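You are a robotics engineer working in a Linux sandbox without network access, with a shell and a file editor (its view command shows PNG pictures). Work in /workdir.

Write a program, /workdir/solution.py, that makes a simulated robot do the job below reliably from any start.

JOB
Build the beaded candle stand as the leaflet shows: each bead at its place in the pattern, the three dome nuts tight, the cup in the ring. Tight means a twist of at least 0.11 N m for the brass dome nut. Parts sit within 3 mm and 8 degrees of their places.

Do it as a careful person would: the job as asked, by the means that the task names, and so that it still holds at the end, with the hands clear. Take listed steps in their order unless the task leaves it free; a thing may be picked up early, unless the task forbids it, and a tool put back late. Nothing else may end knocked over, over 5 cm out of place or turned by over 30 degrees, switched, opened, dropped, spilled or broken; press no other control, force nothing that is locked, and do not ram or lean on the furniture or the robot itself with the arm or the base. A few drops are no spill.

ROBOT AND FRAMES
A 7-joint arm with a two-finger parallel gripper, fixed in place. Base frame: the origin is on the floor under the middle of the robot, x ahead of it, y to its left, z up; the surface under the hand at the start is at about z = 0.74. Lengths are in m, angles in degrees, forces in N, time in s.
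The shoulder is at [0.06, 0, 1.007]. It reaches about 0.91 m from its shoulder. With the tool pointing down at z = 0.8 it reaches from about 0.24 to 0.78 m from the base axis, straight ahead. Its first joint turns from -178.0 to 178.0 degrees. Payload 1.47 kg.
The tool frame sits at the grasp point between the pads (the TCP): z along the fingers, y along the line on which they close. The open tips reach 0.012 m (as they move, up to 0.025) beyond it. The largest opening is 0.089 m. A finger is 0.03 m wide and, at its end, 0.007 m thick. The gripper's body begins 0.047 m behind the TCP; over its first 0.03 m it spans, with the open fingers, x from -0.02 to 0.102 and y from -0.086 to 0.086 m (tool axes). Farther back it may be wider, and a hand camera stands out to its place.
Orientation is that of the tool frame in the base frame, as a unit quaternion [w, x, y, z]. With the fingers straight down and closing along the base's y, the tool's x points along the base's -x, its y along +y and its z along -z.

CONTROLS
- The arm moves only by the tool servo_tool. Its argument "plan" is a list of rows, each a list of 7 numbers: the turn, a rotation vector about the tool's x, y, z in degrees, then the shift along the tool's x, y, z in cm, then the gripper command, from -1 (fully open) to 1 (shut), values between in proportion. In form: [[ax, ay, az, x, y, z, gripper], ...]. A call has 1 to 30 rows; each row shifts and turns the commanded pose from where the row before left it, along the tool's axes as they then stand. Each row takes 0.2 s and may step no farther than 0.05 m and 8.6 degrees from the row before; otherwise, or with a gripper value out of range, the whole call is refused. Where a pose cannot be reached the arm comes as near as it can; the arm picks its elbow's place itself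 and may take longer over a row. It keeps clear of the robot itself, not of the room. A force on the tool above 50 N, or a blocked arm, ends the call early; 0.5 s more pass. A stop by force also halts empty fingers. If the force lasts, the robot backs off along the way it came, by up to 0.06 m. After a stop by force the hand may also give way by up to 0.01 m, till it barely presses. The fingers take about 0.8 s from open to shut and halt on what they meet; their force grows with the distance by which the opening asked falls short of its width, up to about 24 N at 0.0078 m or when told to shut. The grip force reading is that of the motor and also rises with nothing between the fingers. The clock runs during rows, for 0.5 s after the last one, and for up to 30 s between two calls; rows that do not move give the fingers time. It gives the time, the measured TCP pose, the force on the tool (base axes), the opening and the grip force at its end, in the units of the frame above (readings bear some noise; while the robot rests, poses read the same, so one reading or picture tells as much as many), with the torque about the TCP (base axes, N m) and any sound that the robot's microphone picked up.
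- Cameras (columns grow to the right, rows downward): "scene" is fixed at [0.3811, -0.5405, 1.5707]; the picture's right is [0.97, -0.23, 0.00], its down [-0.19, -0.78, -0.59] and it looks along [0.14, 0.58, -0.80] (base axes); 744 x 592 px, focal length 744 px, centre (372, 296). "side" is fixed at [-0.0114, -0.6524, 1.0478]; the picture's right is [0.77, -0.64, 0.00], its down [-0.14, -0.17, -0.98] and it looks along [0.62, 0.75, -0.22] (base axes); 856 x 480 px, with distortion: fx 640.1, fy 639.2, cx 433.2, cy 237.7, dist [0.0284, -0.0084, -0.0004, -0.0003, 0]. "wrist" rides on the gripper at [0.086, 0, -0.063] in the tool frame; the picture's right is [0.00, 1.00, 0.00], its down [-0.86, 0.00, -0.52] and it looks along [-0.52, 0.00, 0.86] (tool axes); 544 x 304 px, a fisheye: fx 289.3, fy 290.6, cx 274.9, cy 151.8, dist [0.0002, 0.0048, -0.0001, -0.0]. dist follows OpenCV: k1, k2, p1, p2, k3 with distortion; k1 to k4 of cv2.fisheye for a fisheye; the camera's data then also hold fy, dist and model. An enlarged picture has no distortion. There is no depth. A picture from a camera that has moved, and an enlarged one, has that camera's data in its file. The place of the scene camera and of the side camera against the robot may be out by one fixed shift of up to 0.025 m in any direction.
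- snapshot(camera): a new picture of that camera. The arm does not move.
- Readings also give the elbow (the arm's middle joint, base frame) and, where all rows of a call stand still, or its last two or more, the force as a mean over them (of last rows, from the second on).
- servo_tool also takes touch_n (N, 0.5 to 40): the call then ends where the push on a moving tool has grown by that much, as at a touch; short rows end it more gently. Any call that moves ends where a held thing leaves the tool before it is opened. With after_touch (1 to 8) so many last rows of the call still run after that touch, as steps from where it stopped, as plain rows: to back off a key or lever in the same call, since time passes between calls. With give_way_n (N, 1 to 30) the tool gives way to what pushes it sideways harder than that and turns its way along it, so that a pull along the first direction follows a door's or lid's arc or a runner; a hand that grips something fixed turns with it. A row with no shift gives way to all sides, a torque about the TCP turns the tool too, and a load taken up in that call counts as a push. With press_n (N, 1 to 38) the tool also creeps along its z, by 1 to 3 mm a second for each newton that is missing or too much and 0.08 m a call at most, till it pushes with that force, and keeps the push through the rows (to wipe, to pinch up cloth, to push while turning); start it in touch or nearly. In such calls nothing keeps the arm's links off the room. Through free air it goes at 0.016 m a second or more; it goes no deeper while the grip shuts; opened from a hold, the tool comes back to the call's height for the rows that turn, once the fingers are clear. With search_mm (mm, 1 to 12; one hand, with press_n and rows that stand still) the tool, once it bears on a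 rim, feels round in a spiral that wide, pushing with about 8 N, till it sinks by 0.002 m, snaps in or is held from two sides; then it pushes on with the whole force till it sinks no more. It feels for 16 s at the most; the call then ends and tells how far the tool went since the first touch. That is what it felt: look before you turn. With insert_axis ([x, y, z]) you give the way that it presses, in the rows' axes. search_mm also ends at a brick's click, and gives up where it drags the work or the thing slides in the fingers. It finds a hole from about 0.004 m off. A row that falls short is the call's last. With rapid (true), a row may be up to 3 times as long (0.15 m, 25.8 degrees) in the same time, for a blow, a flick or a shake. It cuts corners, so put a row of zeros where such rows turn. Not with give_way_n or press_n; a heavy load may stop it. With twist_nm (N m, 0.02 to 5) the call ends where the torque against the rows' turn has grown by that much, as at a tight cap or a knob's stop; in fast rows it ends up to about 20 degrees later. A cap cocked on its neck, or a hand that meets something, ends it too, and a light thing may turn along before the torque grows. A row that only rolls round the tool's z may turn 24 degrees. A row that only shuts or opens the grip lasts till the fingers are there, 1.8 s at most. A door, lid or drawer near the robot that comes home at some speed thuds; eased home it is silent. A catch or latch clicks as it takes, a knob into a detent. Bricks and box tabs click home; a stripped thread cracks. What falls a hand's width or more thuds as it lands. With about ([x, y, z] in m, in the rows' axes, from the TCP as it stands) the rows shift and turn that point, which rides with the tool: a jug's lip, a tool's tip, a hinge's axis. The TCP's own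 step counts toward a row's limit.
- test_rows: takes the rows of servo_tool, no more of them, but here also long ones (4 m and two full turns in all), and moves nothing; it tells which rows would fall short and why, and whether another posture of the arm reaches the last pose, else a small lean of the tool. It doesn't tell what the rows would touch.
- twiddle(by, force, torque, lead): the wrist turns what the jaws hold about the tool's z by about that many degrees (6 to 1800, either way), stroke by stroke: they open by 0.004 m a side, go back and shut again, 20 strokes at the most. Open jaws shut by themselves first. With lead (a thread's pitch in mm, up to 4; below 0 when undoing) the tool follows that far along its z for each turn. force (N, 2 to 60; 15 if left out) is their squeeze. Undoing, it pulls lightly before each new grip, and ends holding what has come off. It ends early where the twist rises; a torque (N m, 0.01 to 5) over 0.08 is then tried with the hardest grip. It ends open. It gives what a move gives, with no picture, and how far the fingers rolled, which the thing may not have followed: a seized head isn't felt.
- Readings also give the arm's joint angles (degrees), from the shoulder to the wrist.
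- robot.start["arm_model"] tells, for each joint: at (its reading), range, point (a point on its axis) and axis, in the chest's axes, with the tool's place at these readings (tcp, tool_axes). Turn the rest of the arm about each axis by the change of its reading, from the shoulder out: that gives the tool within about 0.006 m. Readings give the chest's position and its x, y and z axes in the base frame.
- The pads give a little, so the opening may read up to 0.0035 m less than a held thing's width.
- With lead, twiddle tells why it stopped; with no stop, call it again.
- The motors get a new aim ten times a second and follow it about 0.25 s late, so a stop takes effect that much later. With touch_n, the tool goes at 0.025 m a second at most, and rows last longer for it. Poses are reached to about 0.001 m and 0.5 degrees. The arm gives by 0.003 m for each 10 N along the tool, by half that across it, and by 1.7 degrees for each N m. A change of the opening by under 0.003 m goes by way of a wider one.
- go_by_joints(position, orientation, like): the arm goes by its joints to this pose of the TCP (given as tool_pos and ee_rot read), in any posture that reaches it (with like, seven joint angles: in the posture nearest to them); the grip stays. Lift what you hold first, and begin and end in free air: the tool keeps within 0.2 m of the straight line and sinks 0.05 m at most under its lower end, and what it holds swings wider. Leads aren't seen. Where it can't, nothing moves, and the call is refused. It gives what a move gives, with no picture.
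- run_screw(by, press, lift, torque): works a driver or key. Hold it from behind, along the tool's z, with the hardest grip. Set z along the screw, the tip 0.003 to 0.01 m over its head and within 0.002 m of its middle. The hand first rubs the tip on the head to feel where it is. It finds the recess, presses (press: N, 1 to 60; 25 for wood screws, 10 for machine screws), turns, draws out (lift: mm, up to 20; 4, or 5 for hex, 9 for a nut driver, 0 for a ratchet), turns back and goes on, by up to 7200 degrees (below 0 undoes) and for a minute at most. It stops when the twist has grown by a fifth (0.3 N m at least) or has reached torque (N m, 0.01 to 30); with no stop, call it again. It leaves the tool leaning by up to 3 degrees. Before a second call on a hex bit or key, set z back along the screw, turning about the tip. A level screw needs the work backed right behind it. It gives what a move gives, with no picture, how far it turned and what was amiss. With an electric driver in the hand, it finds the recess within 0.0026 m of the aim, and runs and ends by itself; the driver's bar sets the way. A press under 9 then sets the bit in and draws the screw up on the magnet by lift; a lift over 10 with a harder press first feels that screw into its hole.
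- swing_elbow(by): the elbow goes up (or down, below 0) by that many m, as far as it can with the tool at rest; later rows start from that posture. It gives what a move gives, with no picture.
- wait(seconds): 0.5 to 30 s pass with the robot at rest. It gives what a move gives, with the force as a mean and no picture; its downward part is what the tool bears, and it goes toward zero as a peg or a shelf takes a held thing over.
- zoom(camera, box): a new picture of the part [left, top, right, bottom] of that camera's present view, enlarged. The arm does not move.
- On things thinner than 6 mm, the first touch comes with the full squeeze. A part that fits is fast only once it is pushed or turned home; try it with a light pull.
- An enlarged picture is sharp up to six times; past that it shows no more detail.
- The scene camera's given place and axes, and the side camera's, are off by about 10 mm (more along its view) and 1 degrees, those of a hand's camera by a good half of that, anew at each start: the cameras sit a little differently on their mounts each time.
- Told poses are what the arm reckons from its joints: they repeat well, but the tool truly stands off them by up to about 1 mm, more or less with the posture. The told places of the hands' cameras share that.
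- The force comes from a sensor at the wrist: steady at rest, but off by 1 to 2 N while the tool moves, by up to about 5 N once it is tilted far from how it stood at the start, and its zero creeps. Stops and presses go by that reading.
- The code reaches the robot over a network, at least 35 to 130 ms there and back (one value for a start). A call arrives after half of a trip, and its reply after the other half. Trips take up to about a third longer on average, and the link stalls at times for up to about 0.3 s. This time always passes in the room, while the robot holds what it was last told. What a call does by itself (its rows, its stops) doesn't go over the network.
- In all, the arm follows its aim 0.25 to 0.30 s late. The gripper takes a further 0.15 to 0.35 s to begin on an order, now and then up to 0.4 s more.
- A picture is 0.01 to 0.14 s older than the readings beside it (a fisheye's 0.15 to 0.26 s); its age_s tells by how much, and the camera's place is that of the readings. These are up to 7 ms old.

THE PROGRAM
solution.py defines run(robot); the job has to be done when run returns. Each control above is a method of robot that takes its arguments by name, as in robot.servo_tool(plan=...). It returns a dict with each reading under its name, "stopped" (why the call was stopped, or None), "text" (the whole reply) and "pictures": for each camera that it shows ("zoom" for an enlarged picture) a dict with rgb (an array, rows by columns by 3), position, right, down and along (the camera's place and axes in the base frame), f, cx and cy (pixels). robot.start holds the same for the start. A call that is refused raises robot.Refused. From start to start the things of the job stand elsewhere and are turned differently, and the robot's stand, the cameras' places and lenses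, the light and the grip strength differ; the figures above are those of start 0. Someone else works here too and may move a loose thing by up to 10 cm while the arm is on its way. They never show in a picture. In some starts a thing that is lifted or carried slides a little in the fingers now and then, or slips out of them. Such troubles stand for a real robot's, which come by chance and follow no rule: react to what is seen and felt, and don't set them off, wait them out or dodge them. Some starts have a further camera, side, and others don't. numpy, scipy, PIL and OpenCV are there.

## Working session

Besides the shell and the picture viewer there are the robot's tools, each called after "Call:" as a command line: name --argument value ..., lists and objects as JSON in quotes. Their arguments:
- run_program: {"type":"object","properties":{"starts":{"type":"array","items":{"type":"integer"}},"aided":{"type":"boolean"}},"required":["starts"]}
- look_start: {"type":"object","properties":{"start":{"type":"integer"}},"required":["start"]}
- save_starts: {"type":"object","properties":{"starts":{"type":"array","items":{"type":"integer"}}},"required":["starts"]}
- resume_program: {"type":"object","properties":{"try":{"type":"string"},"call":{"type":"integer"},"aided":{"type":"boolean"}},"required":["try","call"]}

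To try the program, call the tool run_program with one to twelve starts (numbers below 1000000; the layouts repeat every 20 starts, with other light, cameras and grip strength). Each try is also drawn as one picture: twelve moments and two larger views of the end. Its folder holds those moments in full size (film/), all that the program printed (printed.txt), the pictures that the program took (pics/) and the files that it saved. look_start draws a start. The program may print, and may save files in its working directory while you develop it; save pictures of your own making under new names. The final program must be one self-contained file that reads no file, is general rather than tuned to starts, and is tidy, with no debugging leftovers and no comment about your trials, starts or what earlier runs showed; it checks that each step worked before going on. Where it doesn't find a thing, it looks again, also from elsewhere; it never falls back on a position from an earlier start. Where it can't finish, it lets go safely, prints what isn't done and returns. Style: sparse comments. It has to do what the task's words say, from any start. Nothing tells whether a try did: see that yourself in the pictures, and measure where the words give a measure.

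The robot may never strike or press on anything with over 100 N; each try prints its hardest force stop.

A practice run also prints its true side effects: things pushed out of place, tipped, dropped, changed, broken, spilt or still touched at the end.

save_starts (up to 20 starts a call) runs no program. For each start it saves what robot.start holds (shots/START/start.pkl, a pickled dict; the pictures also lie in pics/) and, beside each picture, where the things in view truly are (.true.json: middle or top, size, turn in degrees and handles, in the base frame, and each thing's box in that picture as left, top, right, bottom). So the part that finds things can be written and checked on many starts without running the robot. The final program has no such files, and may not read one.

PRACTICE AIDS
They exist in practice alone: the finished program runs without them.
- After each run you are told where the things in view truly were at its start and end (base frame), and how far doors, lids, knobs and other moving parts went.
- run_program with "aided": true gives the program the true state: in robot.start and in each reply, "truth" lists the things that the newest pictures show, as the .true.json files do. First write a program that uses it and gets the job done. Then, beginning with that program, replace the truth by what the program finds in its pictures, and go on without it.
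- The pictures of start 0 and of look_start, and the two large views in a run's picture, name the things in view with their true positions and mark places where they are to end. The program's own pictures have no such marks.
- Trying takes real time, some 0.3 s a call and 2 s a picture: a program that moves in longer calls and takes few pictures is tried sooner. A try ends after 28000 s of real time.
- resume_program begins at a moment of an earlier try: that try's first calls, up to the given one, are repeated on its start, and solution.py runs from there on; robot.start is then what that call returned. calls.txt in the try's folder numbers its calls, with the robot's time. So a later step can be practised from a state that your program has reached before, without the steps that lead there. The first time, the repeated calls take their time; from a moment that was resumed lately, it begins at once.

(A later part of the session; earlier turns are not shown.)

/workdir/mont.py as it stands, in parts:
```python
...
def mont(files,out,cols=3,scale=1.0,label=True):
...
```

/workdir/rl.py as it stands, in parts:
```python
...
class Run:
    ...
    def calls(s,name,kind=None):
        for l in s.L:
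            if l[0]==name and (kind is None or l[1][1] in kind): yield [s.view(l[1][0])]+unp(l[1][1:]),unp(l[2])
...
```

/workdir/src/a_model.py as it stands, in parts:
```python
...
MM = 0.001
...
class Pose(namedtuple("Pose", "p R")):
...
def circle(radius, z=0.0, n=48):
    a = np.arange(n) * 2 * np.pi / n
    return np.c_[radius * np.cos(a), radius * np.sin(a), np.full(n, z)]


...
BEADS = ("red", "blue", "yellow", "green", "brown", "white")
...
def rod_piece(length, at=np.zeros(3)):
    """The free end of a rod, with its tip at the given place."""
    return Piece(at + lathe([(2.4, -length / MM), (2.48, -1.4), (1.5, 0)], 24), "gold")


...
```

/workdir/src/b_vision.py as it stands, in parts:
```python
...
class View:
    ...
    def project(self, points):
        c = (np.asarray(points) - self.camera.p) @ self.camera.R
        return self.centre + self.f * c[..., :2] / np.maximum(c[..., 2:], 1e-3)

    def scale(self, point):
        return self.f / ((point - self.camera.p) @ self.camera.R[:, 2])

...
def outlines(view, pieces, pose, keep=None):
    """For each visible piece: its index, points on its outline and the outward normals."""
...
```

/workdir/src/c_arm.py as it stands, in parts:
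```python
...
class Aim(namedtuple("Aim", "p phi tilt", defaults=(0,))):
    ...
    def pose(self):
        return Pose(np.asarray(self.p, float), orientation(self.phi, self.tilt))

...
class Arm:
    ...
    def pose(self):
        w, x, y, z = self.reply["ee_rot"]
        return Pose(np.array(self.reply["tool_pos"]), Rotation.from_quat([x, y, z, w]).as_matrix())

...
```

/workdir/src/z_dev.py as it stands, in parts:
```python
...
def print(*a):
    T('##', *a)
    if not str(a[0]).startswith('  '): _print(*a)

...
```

```bash
cd /workdir && cat src/c_arm.py src/d_plan.py
```

```text
# ---------------------------------------------------------------- arm and hand camera

SHOULDER = np.array([0.06, 0.0, 1.007])
UPPER_ARM, FOREARM, FOREARM_KINK = 0.2977, 0.3512, np.radians(12.7)
WRIST_OFFSET, WRIST_TO_TCP = 0.076, 0.247
STRETCH_LIMIT, ROLL_LIMIT, LEAST_BEND = 0.632, 160, 18
WIDEST_GAP = 89 * MM
TRAVEL_Z = TABLE_Z + ROD_TOP + 65 * MM


class Aim(namedtuple("Aim", "p phi tilt", defaults=(0,))):
    """A pose of the hand. phi heads toward its camera, and a tilt above 0 lowers the camera."""

    @property
    def pose(self):
        return Pose(np.asarray(self.p, float), orientation(self.phi, self.tilt))

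    def shifted(self, by):
        return self._replace(p=self.p + by)


def orientation(phi, tilt=0):
    return turn("z", phi) @ turn("y", tilt) * [1, -1, -1]


def aim_point(local, target, phi, tilt=0):
    """The aim that brings a point of the hand to a target."""
    return Aim(target - orientation(phi, tilt) @ local, phi, tilt)


def bearing(p):
    return heading(p - SHOULDER)


def headings(p, step=10, through=0):
    """The hand's headings that the wrist allows over a place, in steps through the given one."""
    options = through + step * np.arange(-540 // step, 540 // step + 1)
    return options[np.abs(options - bearing(p)) <= ROLL_LIMIT]


def finger_reach(gap):
    return 25 * MM - 13 * MM * ((gap - 14 * MM) / (75 * MM)) ** 2


def posture(aim):
    """With the elbow up: the distance from shoulder to wrist, the wrist's bend and its roll."""
    p, R = aim.pose
    hinge = np.cross(UP, unit(at_height(p - SHOULDER, 0)))
    for _ in range(3):
        outward = np.cross(R[:, 2], hinge)
        wrist = p - WRIST_TO_TCP * R[:, 2] - WRIST_OFFSET * outward - SHOULDER
        stretch = np.linalg.norm(wrist)
        cosine = (stretch ** 2 + FOREARM ** 2 - UPPER_ARM ** 2) / (2 * stretch * FOREARM)
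        dip = np.arccos(min(cosine, 1)) + FOREARM_KINK - np.arcsin(wrist[2] / stretch)
        forearm = np.cos(dip) * unit(at_height(wrist, 0)) - np.sin(dip) * UP
        hinge = unit(np.cross(forearm, R[:, 2]))
    return stretch, np.degrees(np.arccos(forearm @ R[:, 2])), -heading(outward @ R)


def reachable(aim):
    stretch, bend, roll = posture(aim)
    plain = bearing(aim.p) - aim.phi
    extra = wrap(roll - plain)
    return (0.15 < stretch < STRETCH_LIMIT and bend > LEAST_BEND
            and abs(extra) < 70 and abs(plain + extra) <= ROLL_LIMIT + 1)


def drawn_in(aim):
    """The aim, brought toward the shoulder as far as the arm's reach needs."""
    while posture(aim)[0] > STRETCH_LIMIT + 3 * MM and flat(aim.p - SHOULDER) > 0.3:
        aim = aim.shifted(-2 * MM * unit(at_height(aim.p - SHOULDER, 0)))
    return aim


def raised(aim, z=TRAVEL_Z):
    return drawn_in(aim._replace(p=at_height(aim.p, max(aim.p[2], z))))


class Arm:
    def __init__(self, robot):
        self.robot = robot
        self.opening = WIDEST_GAP
        self.sync(robot.start)

    @property
    def pose(self):
        w, x, y, z = self.reply["ee_rot"]
        return Pose(np.array(self.reply["tool_pos"]), Rotation.from_quat([x, y, z, w]).as_matrix())

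    @property
    def gap(self):
        return self.reply["finger_gap"]

    @property
    def force(self):
        return np.array(self.reply["ft_force"])

    def sync(self, reply):
        """Goes on from the measured pose, as the robot does after a stop."""
        self.reply = reply
        self.commanded = p, R = self.pose
        plain = bearing(p) - reply["joint angles"][6]
        self.aim = Aim(p, plain + wrap(heading(R[:, 0]) - plain), -np.degrees(np.arcsin(R[2, 0])))

    def move(self, aim, step=None, rest=0, **options):
        """Goes straight to an aim and rests for so many rows. Tells whether nothing stopped it."""
        start = self.aim
        step = step or (40 * MM if self.opening else 25 * MM)
        swing = np.hypot(aim.phi - start.phi, aim.tilt - start.tilt)
        count = int(max(np.linalg.norm(aim.p - start.p) / step, swing / 7.5)) + 1
        grip = 1 - 2 * self.opening / WIDEST_GAP
        rows = []
        for share in np.arange(1, count + 1) / count:
            goal = drawn_in(Aim(*(a + share * (b - a) for a, b in zip(start, aim)))).pose
            change = self.commanded.inverse() @ goal
            row = np.r_[np.degrees(rotation_vector(change.R)), 100 * change.p, grip].round(2)
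            self.commanded = self.commanded @ Pose(row[3:6] / 100, rotation(np.radians(row[:3])))
            rows.append(row.tolist())
        rows += [[0.0] * 6 + rows[-1][6:]] * rest
        for first in range(0, len(rows), 30):
            self.reply = self.robot.servo_tool(plan=rows[first:first + 30], **options)
            if self.reply["stopped"]:
                self.sync(self.reply)
                return False
        self.aim = aim
        if "press_n" in options:
            self.sync(self.reply)
        elif np.linalg.norm(self.pose.p - aim.p) > 6 * MM:
            self.sync(self.reply)
            raise Failure("the arm fell short")
        return True

    def go(self, aim, **options):
        if not self.move(aim, **options):
            raise Failure(f"the arm was stopped ({self.reply['stopped']})")
        # Rows are relative, so the reckoned pose is kept near the measured one.
        error = self.commanded.inverse() @ self.pose
        self.commanded = self.commanded @ Pose(0.4 * error.p, rotation(0.3 * rotation_vector(error.R)))

    def rise(self):
        high = raised(self.aim)
        if high.p[2] > self.aim.p[2] + 2 * MM:
            self.go(high)

    def travel(self, aim):
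        """Goes to an aim over everything on the table, and comes to rest."""
        self.rise()
        high = raised(aim)
        if np.linalg.norm(high.p - aim.p) > 2 * MM:
            self.go(high)
        self.go(aim, rest=2)

    def grip(self, opening):
        self.opening = opening
        self.go(self.aim)

    def reset_posture(self, aim):
        self.go(raised(self.aim, aim.p[2]))
        x, y, z, w = Rotation.from_matrix(aim.pose.R).as_quat().tolist()
        self.sync(self.robot.go_by_joints(position=aim.p.tolist(), orientation=[w, x, y, z],
                                          like=[0, -10, 0, 105, 0, 85, -aim.phi]))


def camera_pose(picture):
    axes = np.array([picture["right"], picture["down"], picture["along"]]).T
    return Pose(np.array(picture["position"]), Rotation.from_matrix(axes).as_matrix())


class Eye:
    def __init__(self, robot, arm):
        self.robot, self.arm = robot, arm
        picture = robot.snapshot(camera="wrist")["pictures"]["wrist"]
        self.f, self.centre = picture["f"], np.array([picture["cx"], picture["cy"]])
        self.size = np.array(picture["rgb"].shape[1::-1])
        self.told = self.mount = arm.pose.inverse() @ camera_pose(picture)
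        self.gain = np.ones(3)

    def zoom(self, middle, half):
        half = np.minimum(half, self.size / 2)
        middle = np.clip(middle, half, self.size - half)
        box = np.r_[middle - half, middle + half].round().astype(int).tolist()
        picture = self.robot.zoom(camera="wrist", box=box)["pictures"]["zoom"]
        # The camera's axes are told with more digits than the tool's.
        hand = Pose(self.arm.pose.p, camera_pose(picture).R @ self.told.R.T)
        return View(picture, hand, self.mount, self.gain)

    def wide(self):
        return self.zoom(self.centre, 0.57 * self.f)

    def look(self, target, radius):
        c = (self.arm.pose @ self.mount).inverse()(target)
        middle = self.centre + self.f * np.arctan2(flat(c), c[2]) * c[:2] / max(flat(c), 1e-9)
        return self.zoom(middle, np.clip(self.f * radius / np.linalg.norm(c), 30, 0.57 * self.f))


# ---------------------------------------------------------------- room for the hand

FINGER_HALF_WIDTH = 16 * MM
JAW_SLACK = 4.5 * MM
TIP_MARGIN, LEAST_DEPTH = 2.2 * MM, 3.2 * MM
UPRIGHT = 12

Grasp = namedtuple("Grasp", "aim width")


def hand_boxes(gap):
    """The hand as boxes in mm: least and most x, least and most |y|, height over the tips."""
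    g = gap / MM / 2
    return MM * np.array([
        [-16, 16, g, g + 7, 0, 45],
        [-8, 8, g, g + 14, 8, 45],
        [-19, 19, g, g + 19, 36, 60],
        [-20, 20, g, g + 38, 50, 72],
        [-20, 20, g, min(g + 56, 88), 58, 110],
        [-28, 60, -1, 54, 70, 110],
        [60, 120, -1, 30, 76, 150],
        [-62, 60, -1, 54, 100, 240],
        [-125, 125, -1, 125, 210, 350]])


def clearance(aim, gap, points):
    x, y, z = aim.pose.inverse()(points).T
    local = np.array([x, np.abs(y), finger_reach(gap) - z])
    boxes = hand_boxes(gap)[:, :, None]
    outside = np.maximum(boxes[:, ::2] - local, local - boxes[:, 1::2])
    return (np.linalg.norm(np.maximum(outside, 0), axis=1) + np.minimum(outside.max(1), 0)).min()


def line(a, b, step):
    return np.linspace(a, b, int(np.linalg.norm(np.subtract(b, a)) / step) + 2)


class Table:
    """What is known of the things on the table."""

    def __init__(self):
        self.stand = None
        self.trays = []
        self.loose = []
        self.fitted = []

    def floor(self, p):
        if flat(p - self.stand.p) < BASE_RADIUS:
            return TABLE_Z + BASE_HEIGHT
        on_tray = any((np.abs(pose.inverse()(p)[:2]) < half).all() for pose, half in self.trays)
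        return FELT_Z if on_tray else TABLE_Z

    def forget(self, p, within=15 * MM):
        self.loose = [t for t in self.loose if flat(t.p - p) > within]

    def note(self, kind, p):
        self.forget(p)
        self.loose.append(Thing(kind, p))

    def bounds(self):
        """The least and the most x and y of the trays and the stand."""
        corners = [pose(np.c_[half * [[1, 1], [1, -1], [-1, 1], [-1, -1]], np.zeros(4)])
                   for pose, half in self.trays]
        corners = np.concatenate(corners + [self.stand(circle(2 * BASE_RADIUS))])
        return corners.min(0), corners.max(0)

    def remoteness(self, p):
        """How far a place is beside or behind the trays, where leaflets and other kits are."""
        low, high = self.bounds()
        return max(p[0] - high[0], min(max(low[1] - p[1], p[1] - high[1]), p[0] - low[0] + 0.05), 0)

    def trespass(self, aim, gap):
        """A cost for reaching toward the leaflet that leans behind the trays, or beside them."""
        corners = hand_boxes(gap)[:, [[0, 3, 4], [1, 3, 4]]].reshape(-1, 3)
        corners = np.r_[corners * [1, 1, -1], corners * [1, -1, -1]] + finger_reach(gap) * UP
        x, y, h = (aim.pose(corners) - TABLE_Z * UP).T
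        low, high = self.bounds()
        behind = (x - high[0] - 12 * MM - 0.55 * h).max()
        beside = (np.maximum(low[1] - y, y - high[1]) - 40 * MM - 0.2 * h).max()
        return (4 * max(behind, 0) + 0.15 * max(beside, 0)) / MM

    def cheapest(self, options, gap, obstacles):
        """Of (cost, aim) pairs, the aim that is best once the room for the hand is counted in."""
        best, least = None, np.inf
        for cost, aim in sorted(options, key=lambda option: option[0]):
            if cost >= least:
                break
            room = clearance(aim, gap, obstacles) / MM if reachable(aim) else -1
            if room > 0:
                cost += 40 * ramp(room, 3.5, 0) + 4 * ramp(room, 12, 3.5) + self.trespass(aim, gap)
                if cost < least:
                    best, least = aim, cost
        return best

    def obstacles(self, around, skip=True):
        """Points on everything near a place; with skip, not on the part that lies there."""
        points = [self.stand(lathe([(75, 10), (75, 19.3)], 120))]
        column = lathe([(12, z) for z in np.linspace(25, ROD_TOP / MM + 12, 12)], 10)
        points += [self.stand(rod + column) for rod in RODS]
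        for pose, half in self.trays:
            for size in (half, half + 5 * MM):
                corners = np.c_[size * [[1, 1], [1, -1], [-1, -1], [-1, 1]], np.zeros(4)]
                points += [pose(line(corners[i - 1], corners[i], 4 * MM)) for i in range(4)]
        for kind, p in self.loose:
            if kind == "ring":
                battens = [line([-0.076, y, -0.004], [0.076, y, -0.004], 4 * MM)
                           for y in (-0.046, -0.038, 0.038, 0.046)]
                points.append(p + np.concatenate(battens))
            if not (skip and flat(p - around) < 12 * MM):
                r, h = KINDS[kind].radius / MM, KINDS[kind].half / MM
                rounded = [(r, -4), (r, 5), (8, h + 1), (0, h + 2)]
                points.append(p + lathe(rounded if r < 15 else [(r, 0), (r, h)], int(2 * r)))
        points = np.concatenate(points)
        return points[flat(points - around) < 0.45]

    def grasp(self, kind, part, phi_now):
        """The best way to take a bead, a nut or the cup, or None."""
        k = KINDS[kind]
        width = 2 * k.radius
        upright = lean(part.R) < UPRIGHT
        height = lowest_point(kind, part.R) - TIP_MARGIN
        options = []
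        for tilt in range(-40, 26, 5):
            sine, cosine = np.sin(np.radians(tilt)), np.cos(np.radians(tilt))
            for phi in headings(part.p, through=0 if upright else heading(part.R[:, 2])):
                cost = 0.01 * abs(phi - phi_now) + 0.15 * abs(tilt)
                if upright:
                    cost += 12 * (tilt != 0)
                else:
                    cost += 0.6 * righting_tilt(kind, part.R[:, 2] @ orientation(phi, tilt))[1]
                for shift in np.array([0, 4, -4, 8, -8]) * MM:
                    deepest = (height - FINGER_HALF_WIDTH * abs(sine) + shift * sine) / cosine
                    for depth in min(k.depth, deepest) - np.array([0, 3.4]) * MM:
                        if depth >= min(LEAST_DEPTH, k.depth):
                            local = [shift, 0, finger_reach(width) - depth]
                            options.append((cost + (0.8 * abs(shift) + 2 * (k.depth - depth)) / MM,
                                            aim_point(local, part.p, phi, tilt)))
        aim = self.cheapest(options, width + 2 * JAW_SLACK, self.obstacles(part.p))
        return aim and Grasp(aim, width)

    def ring_grasp(self, ring, phi_now):
        """One finger goes into the ring's bore, the other outside its rim."""
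        k = KINDS["ring"]
        inner = np.sqrt(RING_BORE ** 2 - (15 * MM) ** 2)
        width = k.radius - inner
        options = []
        for phi in headings(ring.p):
            for side in (1, -1):
                for depth in (7 * MM, 3 * MM):
                    local = [0, side * (k.radius + inner) / 2, finger_reach(width) - depth]
                    aim = aim_point(local, ring.p, phi)
                    from_hole = abs(wrap(heading(aim.p - ring.p) - heading(ring.R[:, 0]), 120))
                    swing = wrap(heading(self.stand.R[:, 0]) - heading(ring.R[:, 0]), 120)
                    if reachable(aim_point(local, self.stand.p + ROD_TOP * UP, phi + swing)):
                        options.append((0.002 * abs(phi - phi_now) - 0.1 * from_hole - depth / MM, aim))
        aim = self.cheapest(options, width + 2 * JAW_SLACK, self.obstacles(ring.p))
        return aim and Grasp(aim, width)

    def put_down(self, kind, held, hand):
        """An aim that sets the held part on a free spot of the table, as upright as may be."""
        tilt = righting_tilt(kind, held.R[:, 2])[0]
        gap = 2 * KINDS[kind].radius
        down = -orientation(0, tilt)[2]
        tips = FINGER_HALF_WIDTH * abs(down[0]) + finger_reach(gap) * down[2] - held.p @ down
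        height = max(lowest_point(kind, orientation(0, tilt) @ held.R) + 0.5 * MM, tips + TIP_MARGIN)
        obstacles = self.obstacles(np.array([0.5, 0.0, TABLE_Z]), skip=False)
        options = []
        for x in np.arange(0.38, 0.56, 0.02):
            for y in np.arange(-0.24, 0.25, 0.02):
                spot = np.array([x, y, TABLE_Z + height])
                room = flat(obstacles - spot).min()
                if room > gap / 2 + 0.03 and self.floor(spot) == TABLE_Z:
                    cost = 10 * flat(spot - hand.p) - 200 * min(room, 0.075)
                    options += [(cost + 0.01 * abs(phi - hand.phi), aim_point(held.p, spot, phi, tilt))
                                for phi in headings(spot, 20)]
        return self.cheapest(options, gap + 2 * JAW_SLACK, obstacles)


def righting_tilt(kind, axis):
    """The hand's tilt that best stands up a part with this axis in the hand, and the lean left."""
    tilts = np.arange(-52, 26)
    up = -axis[0] * np.sin(np.radians(tilts)) - axis[2] * np.cos(np.radians(tilts))
    up = np.abs(up) if kind in BEADS else up
    return tilts[up.argmax()], np.degrees(np.arccos(min(up.max(), 1)))
```

```bash
cd /workdir && cat src/e_job.py src/z_dev.py; cat tmp/x1.py
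```

```text
# ---------------------------------------------------------------- the job

SURVEY_Z = TABLE_Z + 0.35
LOOK_HEIGHT = 55 * MM
HOVER = 17 * MM
PALM = 41 * MM
TOUCH_N = 4.0
ROD_NAMES = ("front right", "front left", "back")
BEAD_HEIGHT = 18 * MM
RING_SEAT = BASE_HEIGHT + len(PATTERN) * BEAD_HEIGHT
RING_TOP = RING_SEAT + 8 * MM


class Job:
    def __init__(self, robot):
        self.robot = robot
        self.arm = Arm(robot)
        self.eye = Eye(robot, self.arm)
        self.table = Table()
        self.kind = self.held = None

    # ---- looking

    def overviews(self, x=0.55):
        for side in (1, -1) if self.arm.aim.phi > 0 else (-1, 1):
            for y in (0, -0.235 * side):
                self.arm.travel(Aim(np.array([x, y, SURVEY_Z]), 90 * side))
                yield self.eye.wide()

    def balance_colours(self, view):
        view.adjust(self.eye.mount, np.ones(3))
        chart = Map(view)
        gain = TABLE_COLOUR / np.median(chart.rgb[chart.valid & (Map.GRID[..., 0] < 0.48)], 0)
        self.eye.gain = gain / gain[1]
        view.adjust(self.eye.mount, self.eye.gain)

    def first_sight_of_stand(self):
        for view in self.overviews():
            self.balance_colours(view)
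            for kind, p in Map(view).things():
                if kind == "base":
                    close = self.eye.look(p + 0.04 * UP, 0.12)
                    pose = find_bare_stand(close, at_height(p, TABLE_Z))
                    if pose:
                        return close, pose
        raise Failure("the base is not in sight")

    def calibrate(self):
        """Finds the stand and, by looking at it from all round, how the hand camera sits."""
        self.arm.reset_posture(Aim(np.array([0.5, 0.0, SURVEY_Z]), 90))
        self.eye.mount = self.eye.told
        sights = [self.first_sight_of_stand()]
        middle = sights[0][1].p
        for phi, side in ((130, 0.03), (45, -0.03), (-45, 0.03), (-130, -0.03)):
            self.arm.travel(aim_point([0, side, 0], at_height(middle, TRAVEL_Z), phi))
            view = self.eye.wide()
            pose = find_bare_stand(view, middle)
            if pose:
                sights.append((view, pose))
        if len(sights) < 4:
            raise Failure("the rods could not be made out")
        mount, stand, error = solve_mount(*zip(*sights), self.eye.told)
        if error > 1.5 * MM:
            raise Failure("the views of the stand disagree")
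        self.eye.mount, self.table.stand = mount, stand

    def identify(self, view, kind, near):
        """The kind and pose of a part that rests near a place, or None."""
        lift = 10 * MM if kind == "ring" else 0
        near = view.along_ray(near, self.table.floor(near) + KINDS[kind].half + lift)
        if kind == "ring":
            pose = find_ring(view, near)
            return pose and (kind, pose)
        for name in {"yellow": ("yellow", "nut"), "nut": ("nut", "yellow")}.get(kind, (kind,)):
            pose = find_part(view, name, near, 1.1 * KINDS[name].radius)
            if pose:
                rest = view.along_ray(pose.p, self.table.floor(pose.p) + lowest_point(name, pose.R))
                if np.linalg.norm(rest - pose.p) < 0.07 * np.linalg.norm(rest - view.camera.p):
                    return name, Pose(rest, pose.R)
        return None

    def scan(self, chart, zoom):
        """Notes the loose parts on a map that are not known yet."""
        view = close = chart.view
        for kind, p in chart.things():
            known = self.table.fitted + [t.p for t in self.table.loose]
            if (kind == "base" or p[0] > self.table.bounds()[1][0] + 0.04
                    or any(flat(view.along_ray(p, q[2]) - q) < 12 * MM for q in known)):
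                continue
            margin = KINDS[kind].radius + 12 * MM
            if zoom and (close is view or not close.contains(close.project(p), margin * close.scale(p))):
                close = self.eye.look(p, margin + 0.04)
            part = self.identify(close, kind, p)
            if part:
                self.table.note(part[0], part[1].p)

    def survey(self, x=0.55):
        self.arm.rise()
        self.arm.opening = WIDEST_GAP
        self.table.loose = []
        if not self.table.trays:
            self.table.trays = find_trays([Map(view) for view in self.overviews()])
        for view in self.overviews(x):
            self.scan(Map(view), zoom=True)

    def choose(self, kind):
        """The place of the handiest part of a kind; looks round again if none is known."""
        for x in (0.55, 0.42, None):
            places = [t.p for t in self.table.loose if t.kind == kind]
            if places:
                return min(places, key=lambda p: flat(p - SHOULDER) + 3 * self.table.remoteness(p))
            if x:
                self.survey(x)
        raise Failure(f"no {kind} part is in sight")

    # ---- taking parts

    def plan_grasp(self, kind, part):
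        phi = self.arm.aim.phi
        grasp = self.table.ring_grasp(part, phi) if kind == "ring" else self.table.grasp(kind, part, phi)
        if not grasp:
            raise Failure(f"there is no room to take the {kind} part")
        return grasp

    def look_closely(self, kind, place):
        """Goes over a part and gives its pose, or None if it is no longer there."""
        grasp = self.plan_grasp(kind, Pose(place, np.eye(3)))
        self.arm.rise()
        self.arm.opening = max(grasp.width + 2 * JAW_SLACK, 0.05)
        self.arm.travel(self.over(grasp.aim, kind))
        view = self.eye.look(place, KINDS[kind].radius + 0.04)
        part = self.identify(view, kind, place)
        self.table.forget(place)
        if part:
            self.table.note(part[0], part[1].p)
        self.scan(Map(view), zoom=False)
        return part[1] if part and part[0] == kind else None

    @staticmethod
    def over(aim, kind):
        return aim.shifted((2 if kind == "ring" else 1) * LOOK_HEIGHT * UP)

    def pick(self, kind):
        """One try at lifting a part; tells whether the hand has it."""
        part = self.look_closely(kind, self.choose(kind))
        if not part:
            return False
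        aim, width = self.plan_grasp(kind, part)
        arm, above = self.arm, self.over(aim, kind)
        arm.opening = width + 2 * JAW_SLACK
        if abs(aim.phi - arm.aim.phi) + abs(aim.tilt - arm.aim.tilt) > 20:
            arm.travel(above)
        else:
            arm.go(above, rest=1)
        if arm.move(aim, rest=1, touch_n=TOUCH_N):
            self.kind, self.held = kind, arm.pose.inverse() @ part
            arm.grip(0)
            if -4.5 * MM < arm.gap - width < 1.5 * MM:
                self.table.forget(part.p)
                if kind != "ring":
                    self.held.p[1] = 0
                arm.go(above, step=20 * MM)
                return True
            self.release()
        self.table.forget(part.p)
        arm.go(above, step=20 * MM)
        return False

    def holding(self):
        return self.kind is not None and self.arm.gap > 8 * MM

    def carry(self, aim):
        self.arm.travel(aim)
        if not self.holding():
            raise Failure("the part slipped out of the fingers")

    def lower(self, z):
        """Feels the way straight down to a height, giving way at touches. Tells what is left."""
        for force in (TOUCH_N, 1.5 * TOUCH_N, 1.5 * TOUCH_N):
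            goal = self.arm.aim._replace(p=at_height(self.arm.aim.p, z))
            if self.arm.move(goal, step=4 * MM, touch_n=force) or self.arm.pose.p[2] < z + 2 * MM:
                break
        if not self.holding():
            raise Failure("the part slipped out of the fingers")
        return self.arm.pose.p[2] - z

    def release(self):
        self.arm.grip(min(self.arm.gap + 2 * JAW_SLACK + MM, WIDEST_GAP))
        self.kind = self.held = None

    def put_down(self):
        """Sets what the hand holds on a free spot of the table."""
        aim = self.table.put_down(self.kind, self.held, self.arm.aim)
        if not aim:
            raise Failure("there is no free spot on the table")
        self.carry(aim.shifted(25 * MM * UP))
        self.arm.move(aim, step=3 * MM, touch_n=TOUCH_N)
        self.table.note(self.kind, (self.arm.pose @ self.held).p)
        self.release()
        self.arm.go(self.arm.aim.shifted(30 * MM * UP), step=10 * MM)

    def fetch(self, kind):
        """Gets a part upright into the upright hand, by way of the table where need be."""
        for _ in range(8):
            if self.pick(kind):
                centred = kind in BEADS or kind == "ring" or abs(self.held.p[0]) < 2 * MM
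                if self.arm.aim.tilt == 0 and lean(-self.held.R) < UPRIGHT and centred:
                    return
                self.put_down()
        raise Failure(f"the {kind} part could not be taken")

    # ---- building

    def on_rod(self, rod, height):
        return self.table.stand(RODS[rod] + height * UP)

    def rod_headings(self, rod):
        """Headings from which no other rod is behind this one, the clearest background first."""
        tip = self.on_rod(rod, ROD_TOP)

        def clutter(phi):
            behind = tip - turn("z", phi) @ [0.11, 0, 0]
            room = [flat(t.p - behind) - KINDS[t.kind].radius for t in self.table.loose]
            return abs(phi) / 6000 - min(room + [0.05])

        return sorted(headings(tip, 60, heading(self.table.stand.R[:, 0])), key=clutter)

    def line_up(self, rod, covered):
        """Brings the held part over a rod. Gives the aim at which it is level with the tip."""
        half = KINDS[self.kind].half
        for phi in self.rod_headings(rod)[:3]:
            tip = self.on_rod(rod, ROD_TOP)
            self.carry(aim_point(self.held.p, tip + (half + HOVER) * UP, phi))
            view = self.eye.look(tip + 12 * MM * UP, 30 * MM)
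            held = find_held(view, self.kind, self.held, 2 * KINDS[self.kind].radius)
            tip = find_tip(view, tip, ROD_TOP - covered)
            if held and tip is not None:
                self.held = held
                if lean(-held.R) > UPRIGHT:
                    raise Failure("the part sits askew in the fingers")
                aim = aim_point(held(-half * UP), tip, phi)
                self.arm.go(aim.shifted(4 * MM * UP), step=4 * MM, rest=1)
                return aim
        raise Failure("the part and the rod's tip could not be made out")

    def sits(self, kind, place, within=3 * MM):
        """Whether a part is seen at a place on the stand, from one of several sides."""
        phi_now = self.arm.aim.phi
        for phi in sorted(headings(place, 60, phi_now), key=lambda a: abs(a - phi_now))[:3]:
            self.arm.travel(aim_point([-0.03, 0, 0], at_height(place, TRAVEL_Z), phi))
            view = self.eye.look(place, KINDS[kind].radius + 0.02)
            fit = fit_part(view, kind, Pose(place, np.eye(3)), (1, 1, 3, 0.3, 0.3, 20), 3 * MM)
            if convincing(view, kind, fit) and np.linalg.norm(fit.pose.p - place) < within:
                return True
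        return False

    def thread_bead(self, level, rod):
        kind = PATTERN[level][rod]
        covered = BASE_HEIGHT + level * BEAD_HEIGHT
        self.fetch(kind)
        aim = self.line_up(rod, covered)
        travel = min(ROD_TOP - covered - MM, self.held.p[2] + BEAD_HEIGHT / 2 + PALM)
        if self.lower(aim.p[2] - travel) > travel - 12 * MM:
            raise Failure("the bead did not go onto the rod")
        self.release()
        place = self.on_rod(rod, covered + BEAD_HEIGHT / 2)
        self.table.fitted.append(place)
        print("   sits", self.sits(kind, place))

    def over_rods(self, height):
        """The aim that has the held ring's holes on the rods, and its underside at a height."""
        ring = self.arm.aim.pose @ self.held
        phi = self.arm.aim.phi + wrap(heading(self.table.stand.R[:, 0]) - heading(ring.R[:, 0]), 120)
        return aim_point(self.held(-KINDS["ring"].half * UP), self.table.stand(height * UP), phi)

    def fit_ring(self):
        self.fetch("ring")
        self.carry(self.over_rods(ROD_TOP + HOVER))
        view = self.eye.look((self.arm.pose @ self.held).p, 0.1)
        held = find_held(view, "ring", self.held, self.arm.gap)
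        if not held:
            raise Failure("the ring could not be made out in the hand")
        self.held = held
        self.arm.go(self.over_rods(ROD_TOP + 4 * MM), step=4 * MM, rest=1)
        zero = self.arm.force
        ok = self.arm.move(self.over_rods(RING_SEAT + MM), step=2 * MM, rest=2, touch_n=TOUCH_N)
        print("   ring", ok, (self.arm.force - zero).round(1))
        if (self.arm.pose @ self.held).p[2] > TABLE_Z + ROD_TOP - 2 * MM:
            raise Failure("the ring did not go onto the rods")
        self.release()
        self.arm.rise()

    def steps(self):
        yield "finding the stand", self.calibrate, ()
        yield "finding the parts", self.survey, ()
        for level, colours in enumerate(PATTERN):
            for rod, colour in enumerate(colours):
                yield f"{colour} bead on the {ROD_NAMES[rod]} rod", self.thread_bead, (level, rod)
        yield "ring", self.fit_ring, ()

    def recover(self):
        self.arm.rise()
        if self.holding():
            self.put_down()
        self.kind = self.held = None

    def attempt(self, name, step, arguments):
        for _ in range(4):
            try:
                self.recover()
                step(*arguments)
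                return True
            except (Failure, self.robot.Refused) as trouble:
                print(f"{name}: {trouble}")
        return False


def run(robot):
    job = Job(robot)
    steps = list(job.steps())
    while steps and job.attempt(*steps[0]):
        steps.pop(0)
    if steps:
        print("Not done: " + "; ".join(name for name, _, _ in steps))


# ---- DEV HOOKS
import pickle, traceback, sys
np.set_printoptions(suppress=True, linewidth=200, precision=4)
RESUME = None
STOP = 99
AFTER = None
_LOG = []
_trace = open('trace.txt', 'w')
_print = print
def T(*a):
    _print(*a, file=_trace); _trace.flush()
def print(*a):
    T('##', *a)
    if not str(a[0]).startswith('  '): _print(*a)

class Proxy:
    def __init__(s, r, n=0):
        s._r = r; s.n = n; s.start = r.start; s.Refused = r.Refused; s.truth = None
    def __getattr__(s, name):
        f = getattr(s._r, name)
        def call(**kw):
            s.n += 1
            out = f(**kw)
            if out.get('truth'): s.truth = out['truth']
            if name in ('zoom', 'snapshot'): return out
            w, x, y, z = out['ee_rot']; R = Rotation.from_quat([x, y, z, w]).as_matrix()
            T(s.n, name, len(kw.get('plan', [])), {k: v for k, v in kw.items() if k != 'plan'} or '', 't', out['clock'], out['tool_pos'], 'phi %.1f tilt %.1f' % (heading(R[:, 0]), -np.degrees(np.arcsin(R[2, 0]))),
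              'F', out['ft_force'], 'M', out['ft_torque'], 'gap', out['finger_gap'], out['finger_force'], 'j3,7', out['joint angles'][2], out['joint angles'][6], out['stopped'] or '',
              {k: v for k, v in out.items() if k not in ('stopped', 'clock', 'tool_pos', 'ee_rot', 'ft_force', 'ft_torque', 'finger_gap', 'finger_force', 'joint angles', 'elbow', 'chest position', 'chest axes', 'text', 'pictures', 'truth') and not k.startswith('joints allow')} or '')
            if name == 'twiddle' or 'press_n' in kw: T('   TEXT', out['text'][:700])
            return out
        return call

def _plain(x):
    if isinstance(x, Pose): return ('Pose', x.p.copy(), x.R.copy())
    if isinstance(x, View): return ('View', x.n, _plain(x.hand), _plain(x.hand.inverse() @ x.camera), x.gain_)
    if isinstance(x, (list, tuple)): return [_plain(y) for y in x]
    return None if callable(x) else x
def _show(x):
    if isinstance(x, Pose): return f'{x.p} lean {lean(x.R):.1f} to {heading(x.R[:,2]):.0f} yaw {heading(x.R[:,0]):.1f}'
    if isinstance(x, View): return f'pic{x.n}'
    if isinstance(x, (list, tuple)): return '(' + ', '.join(_show(y) for y in x) + ')'
    return '' if callable(x) else str(x)
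_last = [None]
_fs = fit_shape
def fit_shape(*a, **k):
    _last[0] = _fs(*a, **k); return _last[0]
_fp = fit_part
def fit_part(*a, **k):
    _last[0] = _fp(*a, **k)
    if sys._getframe(1).f_code.co_name == 'sits': T('   sits', _show(a[:3]), '->', _show(_last[0])); _LOG.append(('sits', _plain(a), _plain(_last[0])))
    return _last[0]
def _spy(name):
    f = globals()[name]
    def g(*a, **k):
        out = f(*a, **k)
        T('  ', name, _show(a[:3]) if name != 'solve_mount' else '', '->', _show(out), _last[0].support.round(2)); _LOG.append((name, _plain(a), _plain(out)))
        return out
    globals()[name] = g
for _n in [n for n in list(globals()) if n.startswith('find_') and n not in ('find_edges', 'find_trays')] + ['solve_mount']: _spy(_n)
_adj = View.adjust
def _adjust(s, mount, gain): s.gain_ = np.array(gain); _adj(s, mount, gain)
View.adjust = _adjust
_z = Eye.zoom
def _zoom(s, *a):
    v = _z(s, *a); v.n = s.robot.n; _LOG.append(('view', [_plain(v)], s.robot.truth)); return v
Eye.zoom = _zoom

def _unplain(x):
    if isinstance(x, tuple) and x[0] == 'Pose': return Pose(x[1], x[2])
    return [_unplain(y) for y in x] if isinstance(x, list) else x

_att = Job.attempt
_CK = {}
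def _attempt(s, name, step, arguments):
    i = [n for n, _, _ in s.steps()].index(name) if name in [n for n, _, _ in s.steps()] else 98
    if RESUME and i < RESUME[1]: return True
    if RESUME and i == RESUME[1]:
        c = pickle.load(open(f'/workdir/runs/{RESUME[0]}/ck.pkl', 'rb'))[i]
        for k, v in c['table'].items(): setattr(s.table, k, _unplain(v))
        s.table.loose = [Thing(*t) for t in s.table.loose]
        s.eye.told, s.eye.mount, s.eye.gain = _unplain(c['eye']); s.arm.opening = c['opening']
    _CK[i] = dict(call=s.robot.n, table={k: _plain(v) for k, v in vars(s.table).items()}, eye=_plain([s.eye.told, s.eye.mount, s.eye.gain]), opening=s.arm.opening)
    pickle.dump(_CK, open('ck.pkl', 'wb'))
    if STOP <= i < 98: return True
    T('== step', i, name, 'call', s.robot.n)
    ok = _att(s, name, step, arguments)
    if i == 1: T('loose', sorted((t.kind, t.p.round(3).tolist()) for t in s.table.loose), _show(s.table.trays))
    return ok
Job.attempt = _attempt
_init = Job.__init__
_JOB = []
def _jinit(s, robot): _init(s, robot); _JOB.append(s)
Job.__init__ = _jinit

_run = run
def run(robot):
    n = pickle.load(open(f'/workdir/runs/{RESUME[0]}/ck.pkl', 'rb'))[RESUME[1]]['call'] if RESUME else 0
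    px = Proxy(robot, n)
    try:
        _run(px)
        s = _JOB[0]
        _CK[len(list(s.steps()))] = dict(call=s.robot.n, table={k: _plain(v) for k, v in vars(s.table).items()}, eye=_plain([s.eye.told, s.eye.mount, s.eye.gain]), opening=s.arm.opening)
        pickle.dump(_CK, open('ck.pkl', 'wb'))
        if AFTER: AFTER(s)
    except Exception:
        print(traceback.format_exc()[-1500:])
    finally:
        pickle.dump(_LOG, open('log.pkl', 'wb')); _trace.close()
RESUME=("010_start10",18); STOP=18
_steps=Job.steps
def steps2(s):
    yield from list(_steps(s))[:18]
    yield "x", None, ()
Job.steps=steps2
def AFTER(s):
    s.fetch("nut")
    aim = s.line_up(0, RING_TOP)
    T('aim', aim)
    s.arm.move(aim.shifted(-8*MM*UP), step=1*MM, touch_n=3)
    T('depth', (aim.p[2]-s.arm.pose.p[2])/MM)
    s.eye.look(s.on_rod(0,ROD_TOP),0.03)
    for i in range(3):
        r = s.robot.twiddle(by=1080, lead=0.8, torque=0.14)
        s.arm.sync(r); s.eye.look(s.on_rod(0,ROD_TOP),0.03)
        if r['stopped']: break
    s.arm.opening=0.035; s.arm.rise(); s.arm.go(s.arm.aim,rest=1)
    s.eye.look(s.on_rod(0,ROD_TOP),0.03)
```

```bash
cd /workdir && cat ed.py tr.sh rl.py off.py tune.py mont.py; ls runs; ls runs/011_start10 runs/011_start10/pics | head -50; cat runs/011_start10/trace.txt | cut -c1-260 | tail -40
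```

```text
def sub(f,*pairs):
    import glob
    p=glob.glob(f'/workdir/src/{f}_*.py')[0]; s=open(p).read()
    for a,b in zip(pairs[::2],pairs[1::2]):
        if isinstance(a,tuple):
            i=s.index(a[0]); j=s.index(a[1],i) if a[1] else len(s); s=s[:i]+b+s[j:]
        else:
            assert s.count(a)==1,(s.count(a),a); s=s.replace(a,b)
    open(p,'w').write(s)
#!/bin/bash
# tr.sh run pattern before after
sed "s/servo_tool//; s/ M \[[^]]*\]//; s/{'mean force[^}]*}//; s/j3,7/j/; s/{'touch_n': \([0-9.]*\)}/T\1/" runs/$1/trace.txt | grep -B${3:-8} -A${4:-0} -m${5:-9} -E "$2" | cut -c1-${W:-190}
# run-log helper
from off import *
def unp(x):
    if isinstance(x,tuple) and x[0]=='Pose': return Pose(x[1],x[2])
    return [unp(y) for y in x] if isinstance(x,list) else x
class Run:
    def __init__(s,name):
        s.d=glob.glob(f'/workdir/runs/{name}*')[0] if not glob.glob(f'/workdir/runs/{name}') else f'/workdir/runs/{name}'; s.L=pickle.load(open(s.d+'/log.pkl','rb'))
        F=sorted(glob.glob(s.d+'/pics/*_zoom.png'),key=lambda f:int(f.split('/')[-1].split('_')[0]))
        V=[l for l in s.L if l[0]=='view']; F=F[-len(V):]
        if len(F)!=len(V): print('pic count mismatch',len(F),len(V))
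        s.f={l[1][0][1]:f for l,f in zip(V,F)}; s.v={l[1][0][1]:l[1][0] for l in V}; s.truth={l[1][0][1]:l[2] for l in V}
    def view(s,x):
        if isinstance(x,int): x=s.v[x]
        f=s.f[x[1]]; j=json.load(open(f[:-3]+'json')); j['rgb']=cv2.imread(f)[:,:,::-1]
        v=View(j,unp(x[2]),unp(x[3]),x[4]); v.n=x[1]; return v
    def calls(s,name,kind=None):
        for l in s.L:
            if l[0]==name and (kind is None or l[1][1] in kind): yield [s.view(l[1][0])]+unp(l[1][1:]),unp(l[2])
def label(im,t):
    cv2.putText(im,str(t),(5,30),0,1,(0,0,0),5); cv2.putText(im,str(t),(5,30),0,1,(255,255,255),2); return im
import pickle,json,time,glob,mont
for f in sorted(glob.glob('/workdir/src/[a-e]_*.py')): exec(compile(open(f).read(),f,'exec'))
np.set_printoptions(suppress=True,linewidth=170,legacy='1.25')
M0=Rotation.from_matrix(np.array([[0,1,0],[-0.855,0,-0.5186],[-0.5186,0,0.855]]).T).as_matrix()
TOLD=Pose(np.array([0.0863,0,-0.064]),M0)
FIX10=Pose(TOLD.p+M0@[-0.00166,-0.00252,0.00926]+[0,0,0.001],M0@rotation([-0.01646,0.00039,-0.00299]))
def mk(p,r,mount=TOLD,gain=np.ones(3)):
    R=Rotation.from_matrix(np.array([p['right'],p['down'],p['along']]).T).as_matrix()
    return View(p,Pose(np.array(r['tool_pos']),R@M0.T),mount,gain)
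def truth(s):
    T={}
    for c in ['scene','side','wrist']:
        for t in json.load(open(f'shots/{s%20}/pics/000_{c}.true.json'))['things']: T[(t['name'],tuple(t['centre']))]=t
    return [({'wooden':'ring'}.get(t['name'].split()[0],t['name'].split()[0]),np.array(t['centre'])) for t in T.values()]
def draw(v,pieces,pose,im=None,keep=None):
    im=v.rgb.clip(0,255).astype(np.uint8)[:,:,::-1].copy() if im is None else im
    if pose is not None:
        for i,P,n in outlines(v,pieces,pose,keep):
            for u in v.project(pose(P)): cv2.circle(im,(int(round(u[0])),int(round(u[1]))),1,(255,0,255),-1)
    return im
from rl import *
import sys
runs=[Run(n) for n in sys.argv[2:]]
def bead(col,n=48):
    def mk_(q):
        if col=='brown': prof=[(q[0],q[1]),(q[2],q[3])]
        elif col=='white': prof=[(q[0],q[1]),(q[2],q[3])]
        else: prof=[(np.sqrt(q[0]**2-(z*q[1])**2),z) for z in np.linspace(0,q[3],9)]
        P=[Piece(lathe(prof+[(r,-z) for r,z in prof],n),col)]
        P.append(Piece(lathe([(q[4],q[5])]),'hole',1))
        if col=='white': P.append(Piece(lathe([(q[2],q[3])],n),'edge',1))
        return P
    return mk_
def nut(q):
    return [Piece(lathe([(q[0],-9),(10.3,-9+q[1]),(10.3,q[2]),(q[3],3),(q[4],5),(q[5],7),(3,q[6]),(0.5,q[7])]),'gold')]
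def cup(q):
    return [Piece(lathe([(q[0],-17),(q[1],q[2]),(q[1],q[3])],72),'gold')]
M={'brown':(bead('brown'),[11.5,5.7,8.55,9,2.95,8.1],[.05,.1,.1,.1,.05,.1]),'white':(bead('white',12),[11.7,4,7.05,9,2.95,8.1],[.05,.1,.1,.1,.05,.1]),
 'nut':(nut,[10,.7,0,7.7,6.9,5.3,8.4,9],[.2]*8),'cup':(cup,[22.5,26.3,-9,17],[.2,.1,.3,.3])}
for k,c in (('red','red'),('blue','blue'),('yellow','gold')): M[k]=(bead(c),[11.5,1,0,9,2.95,8.1],[.05,.01,0,.1,.05,.1])
for kind in sys.argv[1].split(','):
    f,q,st=M[kind]; q=np.array(q,float); D=[]
    for r in runs:
        for a,o in r.calls('find_part',[kind]):
            if o and a[0].hand.p[2]<0.9 and lean(o.R)<3: D.append([a[0],Pose(a[0].along_ray(o.p,a[2][2]),o.R),(3,3,.005,.3,.3,10)])
        for a,o in r.calls('find_held',[kind]):
            if o and lean(-o.R)<4: w=a[0].hand@o; D.append([a[0],Pose(w.p,turn('z',heading(w.R[:,0]))),(3,3,3,.03,.03,10)])
        if kind=='nut' and '011' in r.d:
            for n in sorted(r.v)[-4:]: D.append([r.view(n),Pose(np.array([.579,-.0673,.869 if n==477 else .867]),np.eye(3)),(3,3,3,.03,.03,10)])
    D=D[::max(1,len(D)//14)]
    def score(q,upd=False):
        F=[fit_shape(v,f(q),p,s,1*MM,slack=1.2) for v,p,s in D]
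        if upd:
            for d,x in zip(D,F): d[1]=Pose(x.pose.p if d[2][2]>1 else at_height(x.pose.p,d[1].p[2]),turn('z',heading(x.pose.R[:,0])))
        return np.mean([x.score for x in F])
    s0=score(q,True); best=score(q,True)
    for it in range(5):
        for i in range(len(q)):
            for sg in (1,-1):
                while st[i]:
                    qq=q.copy(); qq[i]+=sg*st[i]*(1 if it<3 else .5); s=score(qq)
                    if s<=best+1e-4: break
                    q,best=qq,s
        best=score(q,True)
    print(kind,len(D),q.round(2),round(s0,3),round(best,3))
import sys,cv2,numpy as np
def mont(files,out,cols=3,scale=1.0,label=True):
    ims=[cv2.imread(f) if isinstance(f,str) else f for f in files]
    ims=[cv2.resize(i,None,fx=scale,fy=scale,interpolation=cv2.INTER_AREA if scale<1 else cv2.INTER_CUBIC) for i in ims]
    h=max(i.shape[0] for i in ims);w=max(i.shape[1] for i in ims)
    rows=(len(ims)+cols-1)//cols
    M=np.zeros((rows*h,cols*w,3),np.uint8)
    for k,i in enumerate(ims):
        y,x=(k//cols)*h,(k%cols)*w
        M[y:y+i.shape[0],x:x+i.shape[1]]=i
        if label and isinstance(files[k],str): cv2.putText(M,files[k].split('/')[-1][:-4],(x+4,y+14),0,0.45,(0,0,255),1)
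    cv2.imwrite(out,M)
if __name__=='__main__':
    mont(sys.argv[4:],sys.argv[1],int(sys.argv[2]),float(sys.argv[3]))
002_start3
003_start10
004_start10
005_start10
006_start10
007_start0
007_start10
007_start13
007_start14
007_start17
007_start19
007_start4
007_start5
007_start6
007_start7
007_start8
007_start9
008_start0
009_start0
009_start10
010_start10
011_start10
runs/011_start10:
calls.txt
ck.pkl
film
film.png
log.pkl
pics
printed.txt
solution.py
trace.txt

runs/011_start10/pics:
510_wrist.json
510_wrist.png
514_zoom.json
514_zoom.png
522_zoom.json
522_zoom.png
525_zoom.json
525_zoom.png
528_zoom.json
528_zoom.png
531_zoom.json
531_zoom.png
533_zoom.json
533_zoom.png
536_zoom.json
536_zoom.png
finger_force: 0.0
joint angles: [15.0, 17.0, -24.5, 110.8, 9.2, 54.6, 156.4]
elbow: [0.193, 0.013, 1.2731]
chest position: [-0.0, -0.0, 1.007]
chest axes: [[1.0, 0.0, 0.0], [0.0, 1.0, 0.0], [0.0, 0.0, 1.0]]
fingers rolled: 1070.0
strokes: 7
478 twiddle 0 {'by': 1080, 'lead': 0.8, 'torque': 0.14} t 803.4 [0.5793, -0.0674, 0.8845] phi -171.2 tilt 0.1 F [-0.1, -0.2, -0.6] M [0.02, -0.01, 0.0] gap 0.0316 0.0 j3,7 -23.7 157.5  {'mean force': [-0.18, -0.27, -0.68], 'fingers rolled': 1080.0, 'strokes': 
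   TEXT clock: 803.4
tool_pos: [0.5793, -0.0674, 0.8845]
ee_rot: [0.001, -0.077, 0.997, 0.004]
ft_force: [-0.1, -0.2, -0.6]
mean force: [-0.18, -0.27, -0.68]
ft_torque: [0.02, -0.01, 0.0]
finger_gap: 0.0316
finger_force: 0.0
joint angles: [14.4, 16.5, -23.7, 111.7, 8.8, 53.4, 157.5]
elbow: [0.1909, 0.0121, 1.274]
chest position: [-0.0, -0.0, 1.007]
chest axes: [[1.0, 0.0, 0.0], [0.0, 1.0, 0.0], [0.0, 0.0, 1.0]]
fingers rolled: 1080.0
strokes: 7
480 twiddle 0 {'by': 1080, 'lead': 0.8, 'torque': 0.14} t 823.6 [0.5794, -0.0677, 0.8847] phi -2.6 tilt 0.1 F [-0.1, -0.3, -0.6] M [0.04, -0.01, 0.02] gap 0.0316 0.0 j3,7 -3.2 -6.5 the twist at the wrist rose to the torque asked for {'mean force': [-0.12, -0.2
   TEXT clock: 823.6
tool_pos: [0.5794, -0.0677, 0.8847]
ee_rot: [-0.007, 1.0, -0.023, -0.001]
ft_force: [-0.1, -0.3, -0.6]
mean force: [-0.12, -0.21, -0.65]
ft_torque: [0.04, -0.01, 0.02]
finger_gap: 0.0316
finger_force: 0.0
joint angles: [-4.7, 15.4, -3.2, 111.6, 2.1, 53.3, -6.5]
elbow: [0.1879, -0.013, 1.2761]
chest position: [-0.0, -0.0, 1.007]
chest axes: [[1.0, 0.0, 0.0], [0.0, 1.0, 0.0], [0.0, 0.0, 1.0]]
fingers rolled: 2.0
strokes: 2
stopped: the twist at the wrist rose to the torque asked for
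482 servo_tool 2  t 824.6 [0.5789, -0.0678, 0.9298] phi -2.6 tilt -0.2 F [-0.3, -0.4, -0.6] M [0.07, -0.05, 0.02] gap 0.0348 0.1 j3,7 -3.4 -5.5  
483 servo_tool 2  t 825.6 [0.5798, -0.0674, 0.929] phi -2.6 tilt 0.5 F [-0.1, -0.3, -0.6] M [0.04, -0.02, 0.02] gap 0.0348 0.1 j3,7 -3.4 -5.3  
```

View /workdir/start0/pics/000_scene.png

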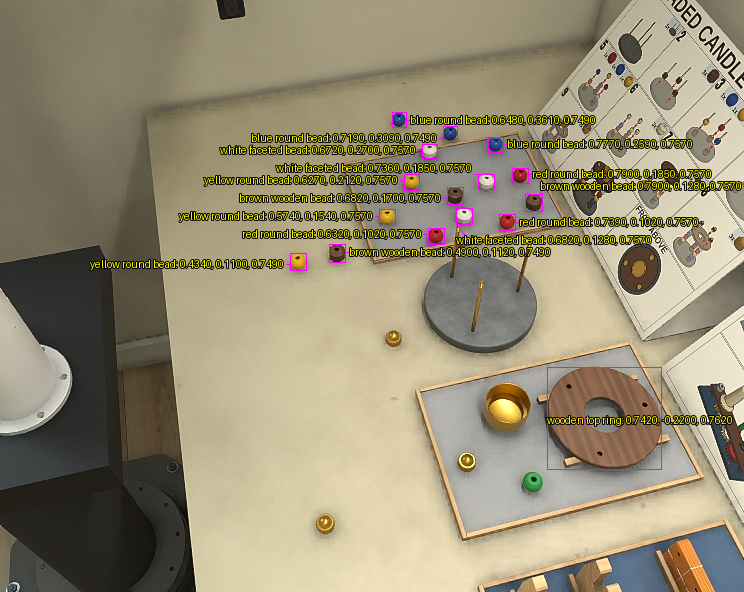

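```bash
cd /workdir && nproc && cat > t30.py <<'E'
from rl import *
ims=[]
for name in ('009_start0','010_start10'):
    r=Run(name)
    T=list(r.calls('find_tip')); H=list(r.calls('find_held',BEADS))
    for (a,o),(b,h) in list(zip(T,H))[-3:]:
        v=a[0]; pose=Pose(o,np.eye(3))
        uv=v.project(o); S=6
        x0,y0=int(uv[0])-45,int(uv[1])-35
        im=cv2.resize(v.rgb.clip(0,255).astype(np.uint8)[y0:y0+80,x0:x0+90,::-1],None,fx=S,fy=S,interpolation=cv2.INTER_CUBIC)
        for i,P,n in outlines(v,[rod_piece(10*MM)],pose):
            for u in v.project(pose(P)): cv2.circle(im,(int((u[0]-x0+.5)*S),int((u[1]-y0+.5)*S)),1,(255,0,255),-1)
        ims.append(im); print(name,b[1],v.scale(o)/1000,(o-a[1])@v.hand.R/MM)
mont.mont(ims,'tmp/m.png',3)
E
python3 t30.py
```

```text
2
009_start0 yellow 7.436496420463122 [-0.43066133  0.3512271  -0.00147998]
009_start0 red 7.539180962802644 [-0.28946893 -0.15540507 -0.00236742]
009_start0 blue 7.401173190550045 [-0.37008452  0.02591894 -0.00125337]
010_start10 white 7.725949958520614 [-0.64968815 -0.14648542  0.00346531]
010_start10 white 7.786887627076318 [-0.57174752 -0.01383299  0.00314937]
010_start10 white 7.706597752981753 [-0.55025856 -0.18933846  0.0020748 ]
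```

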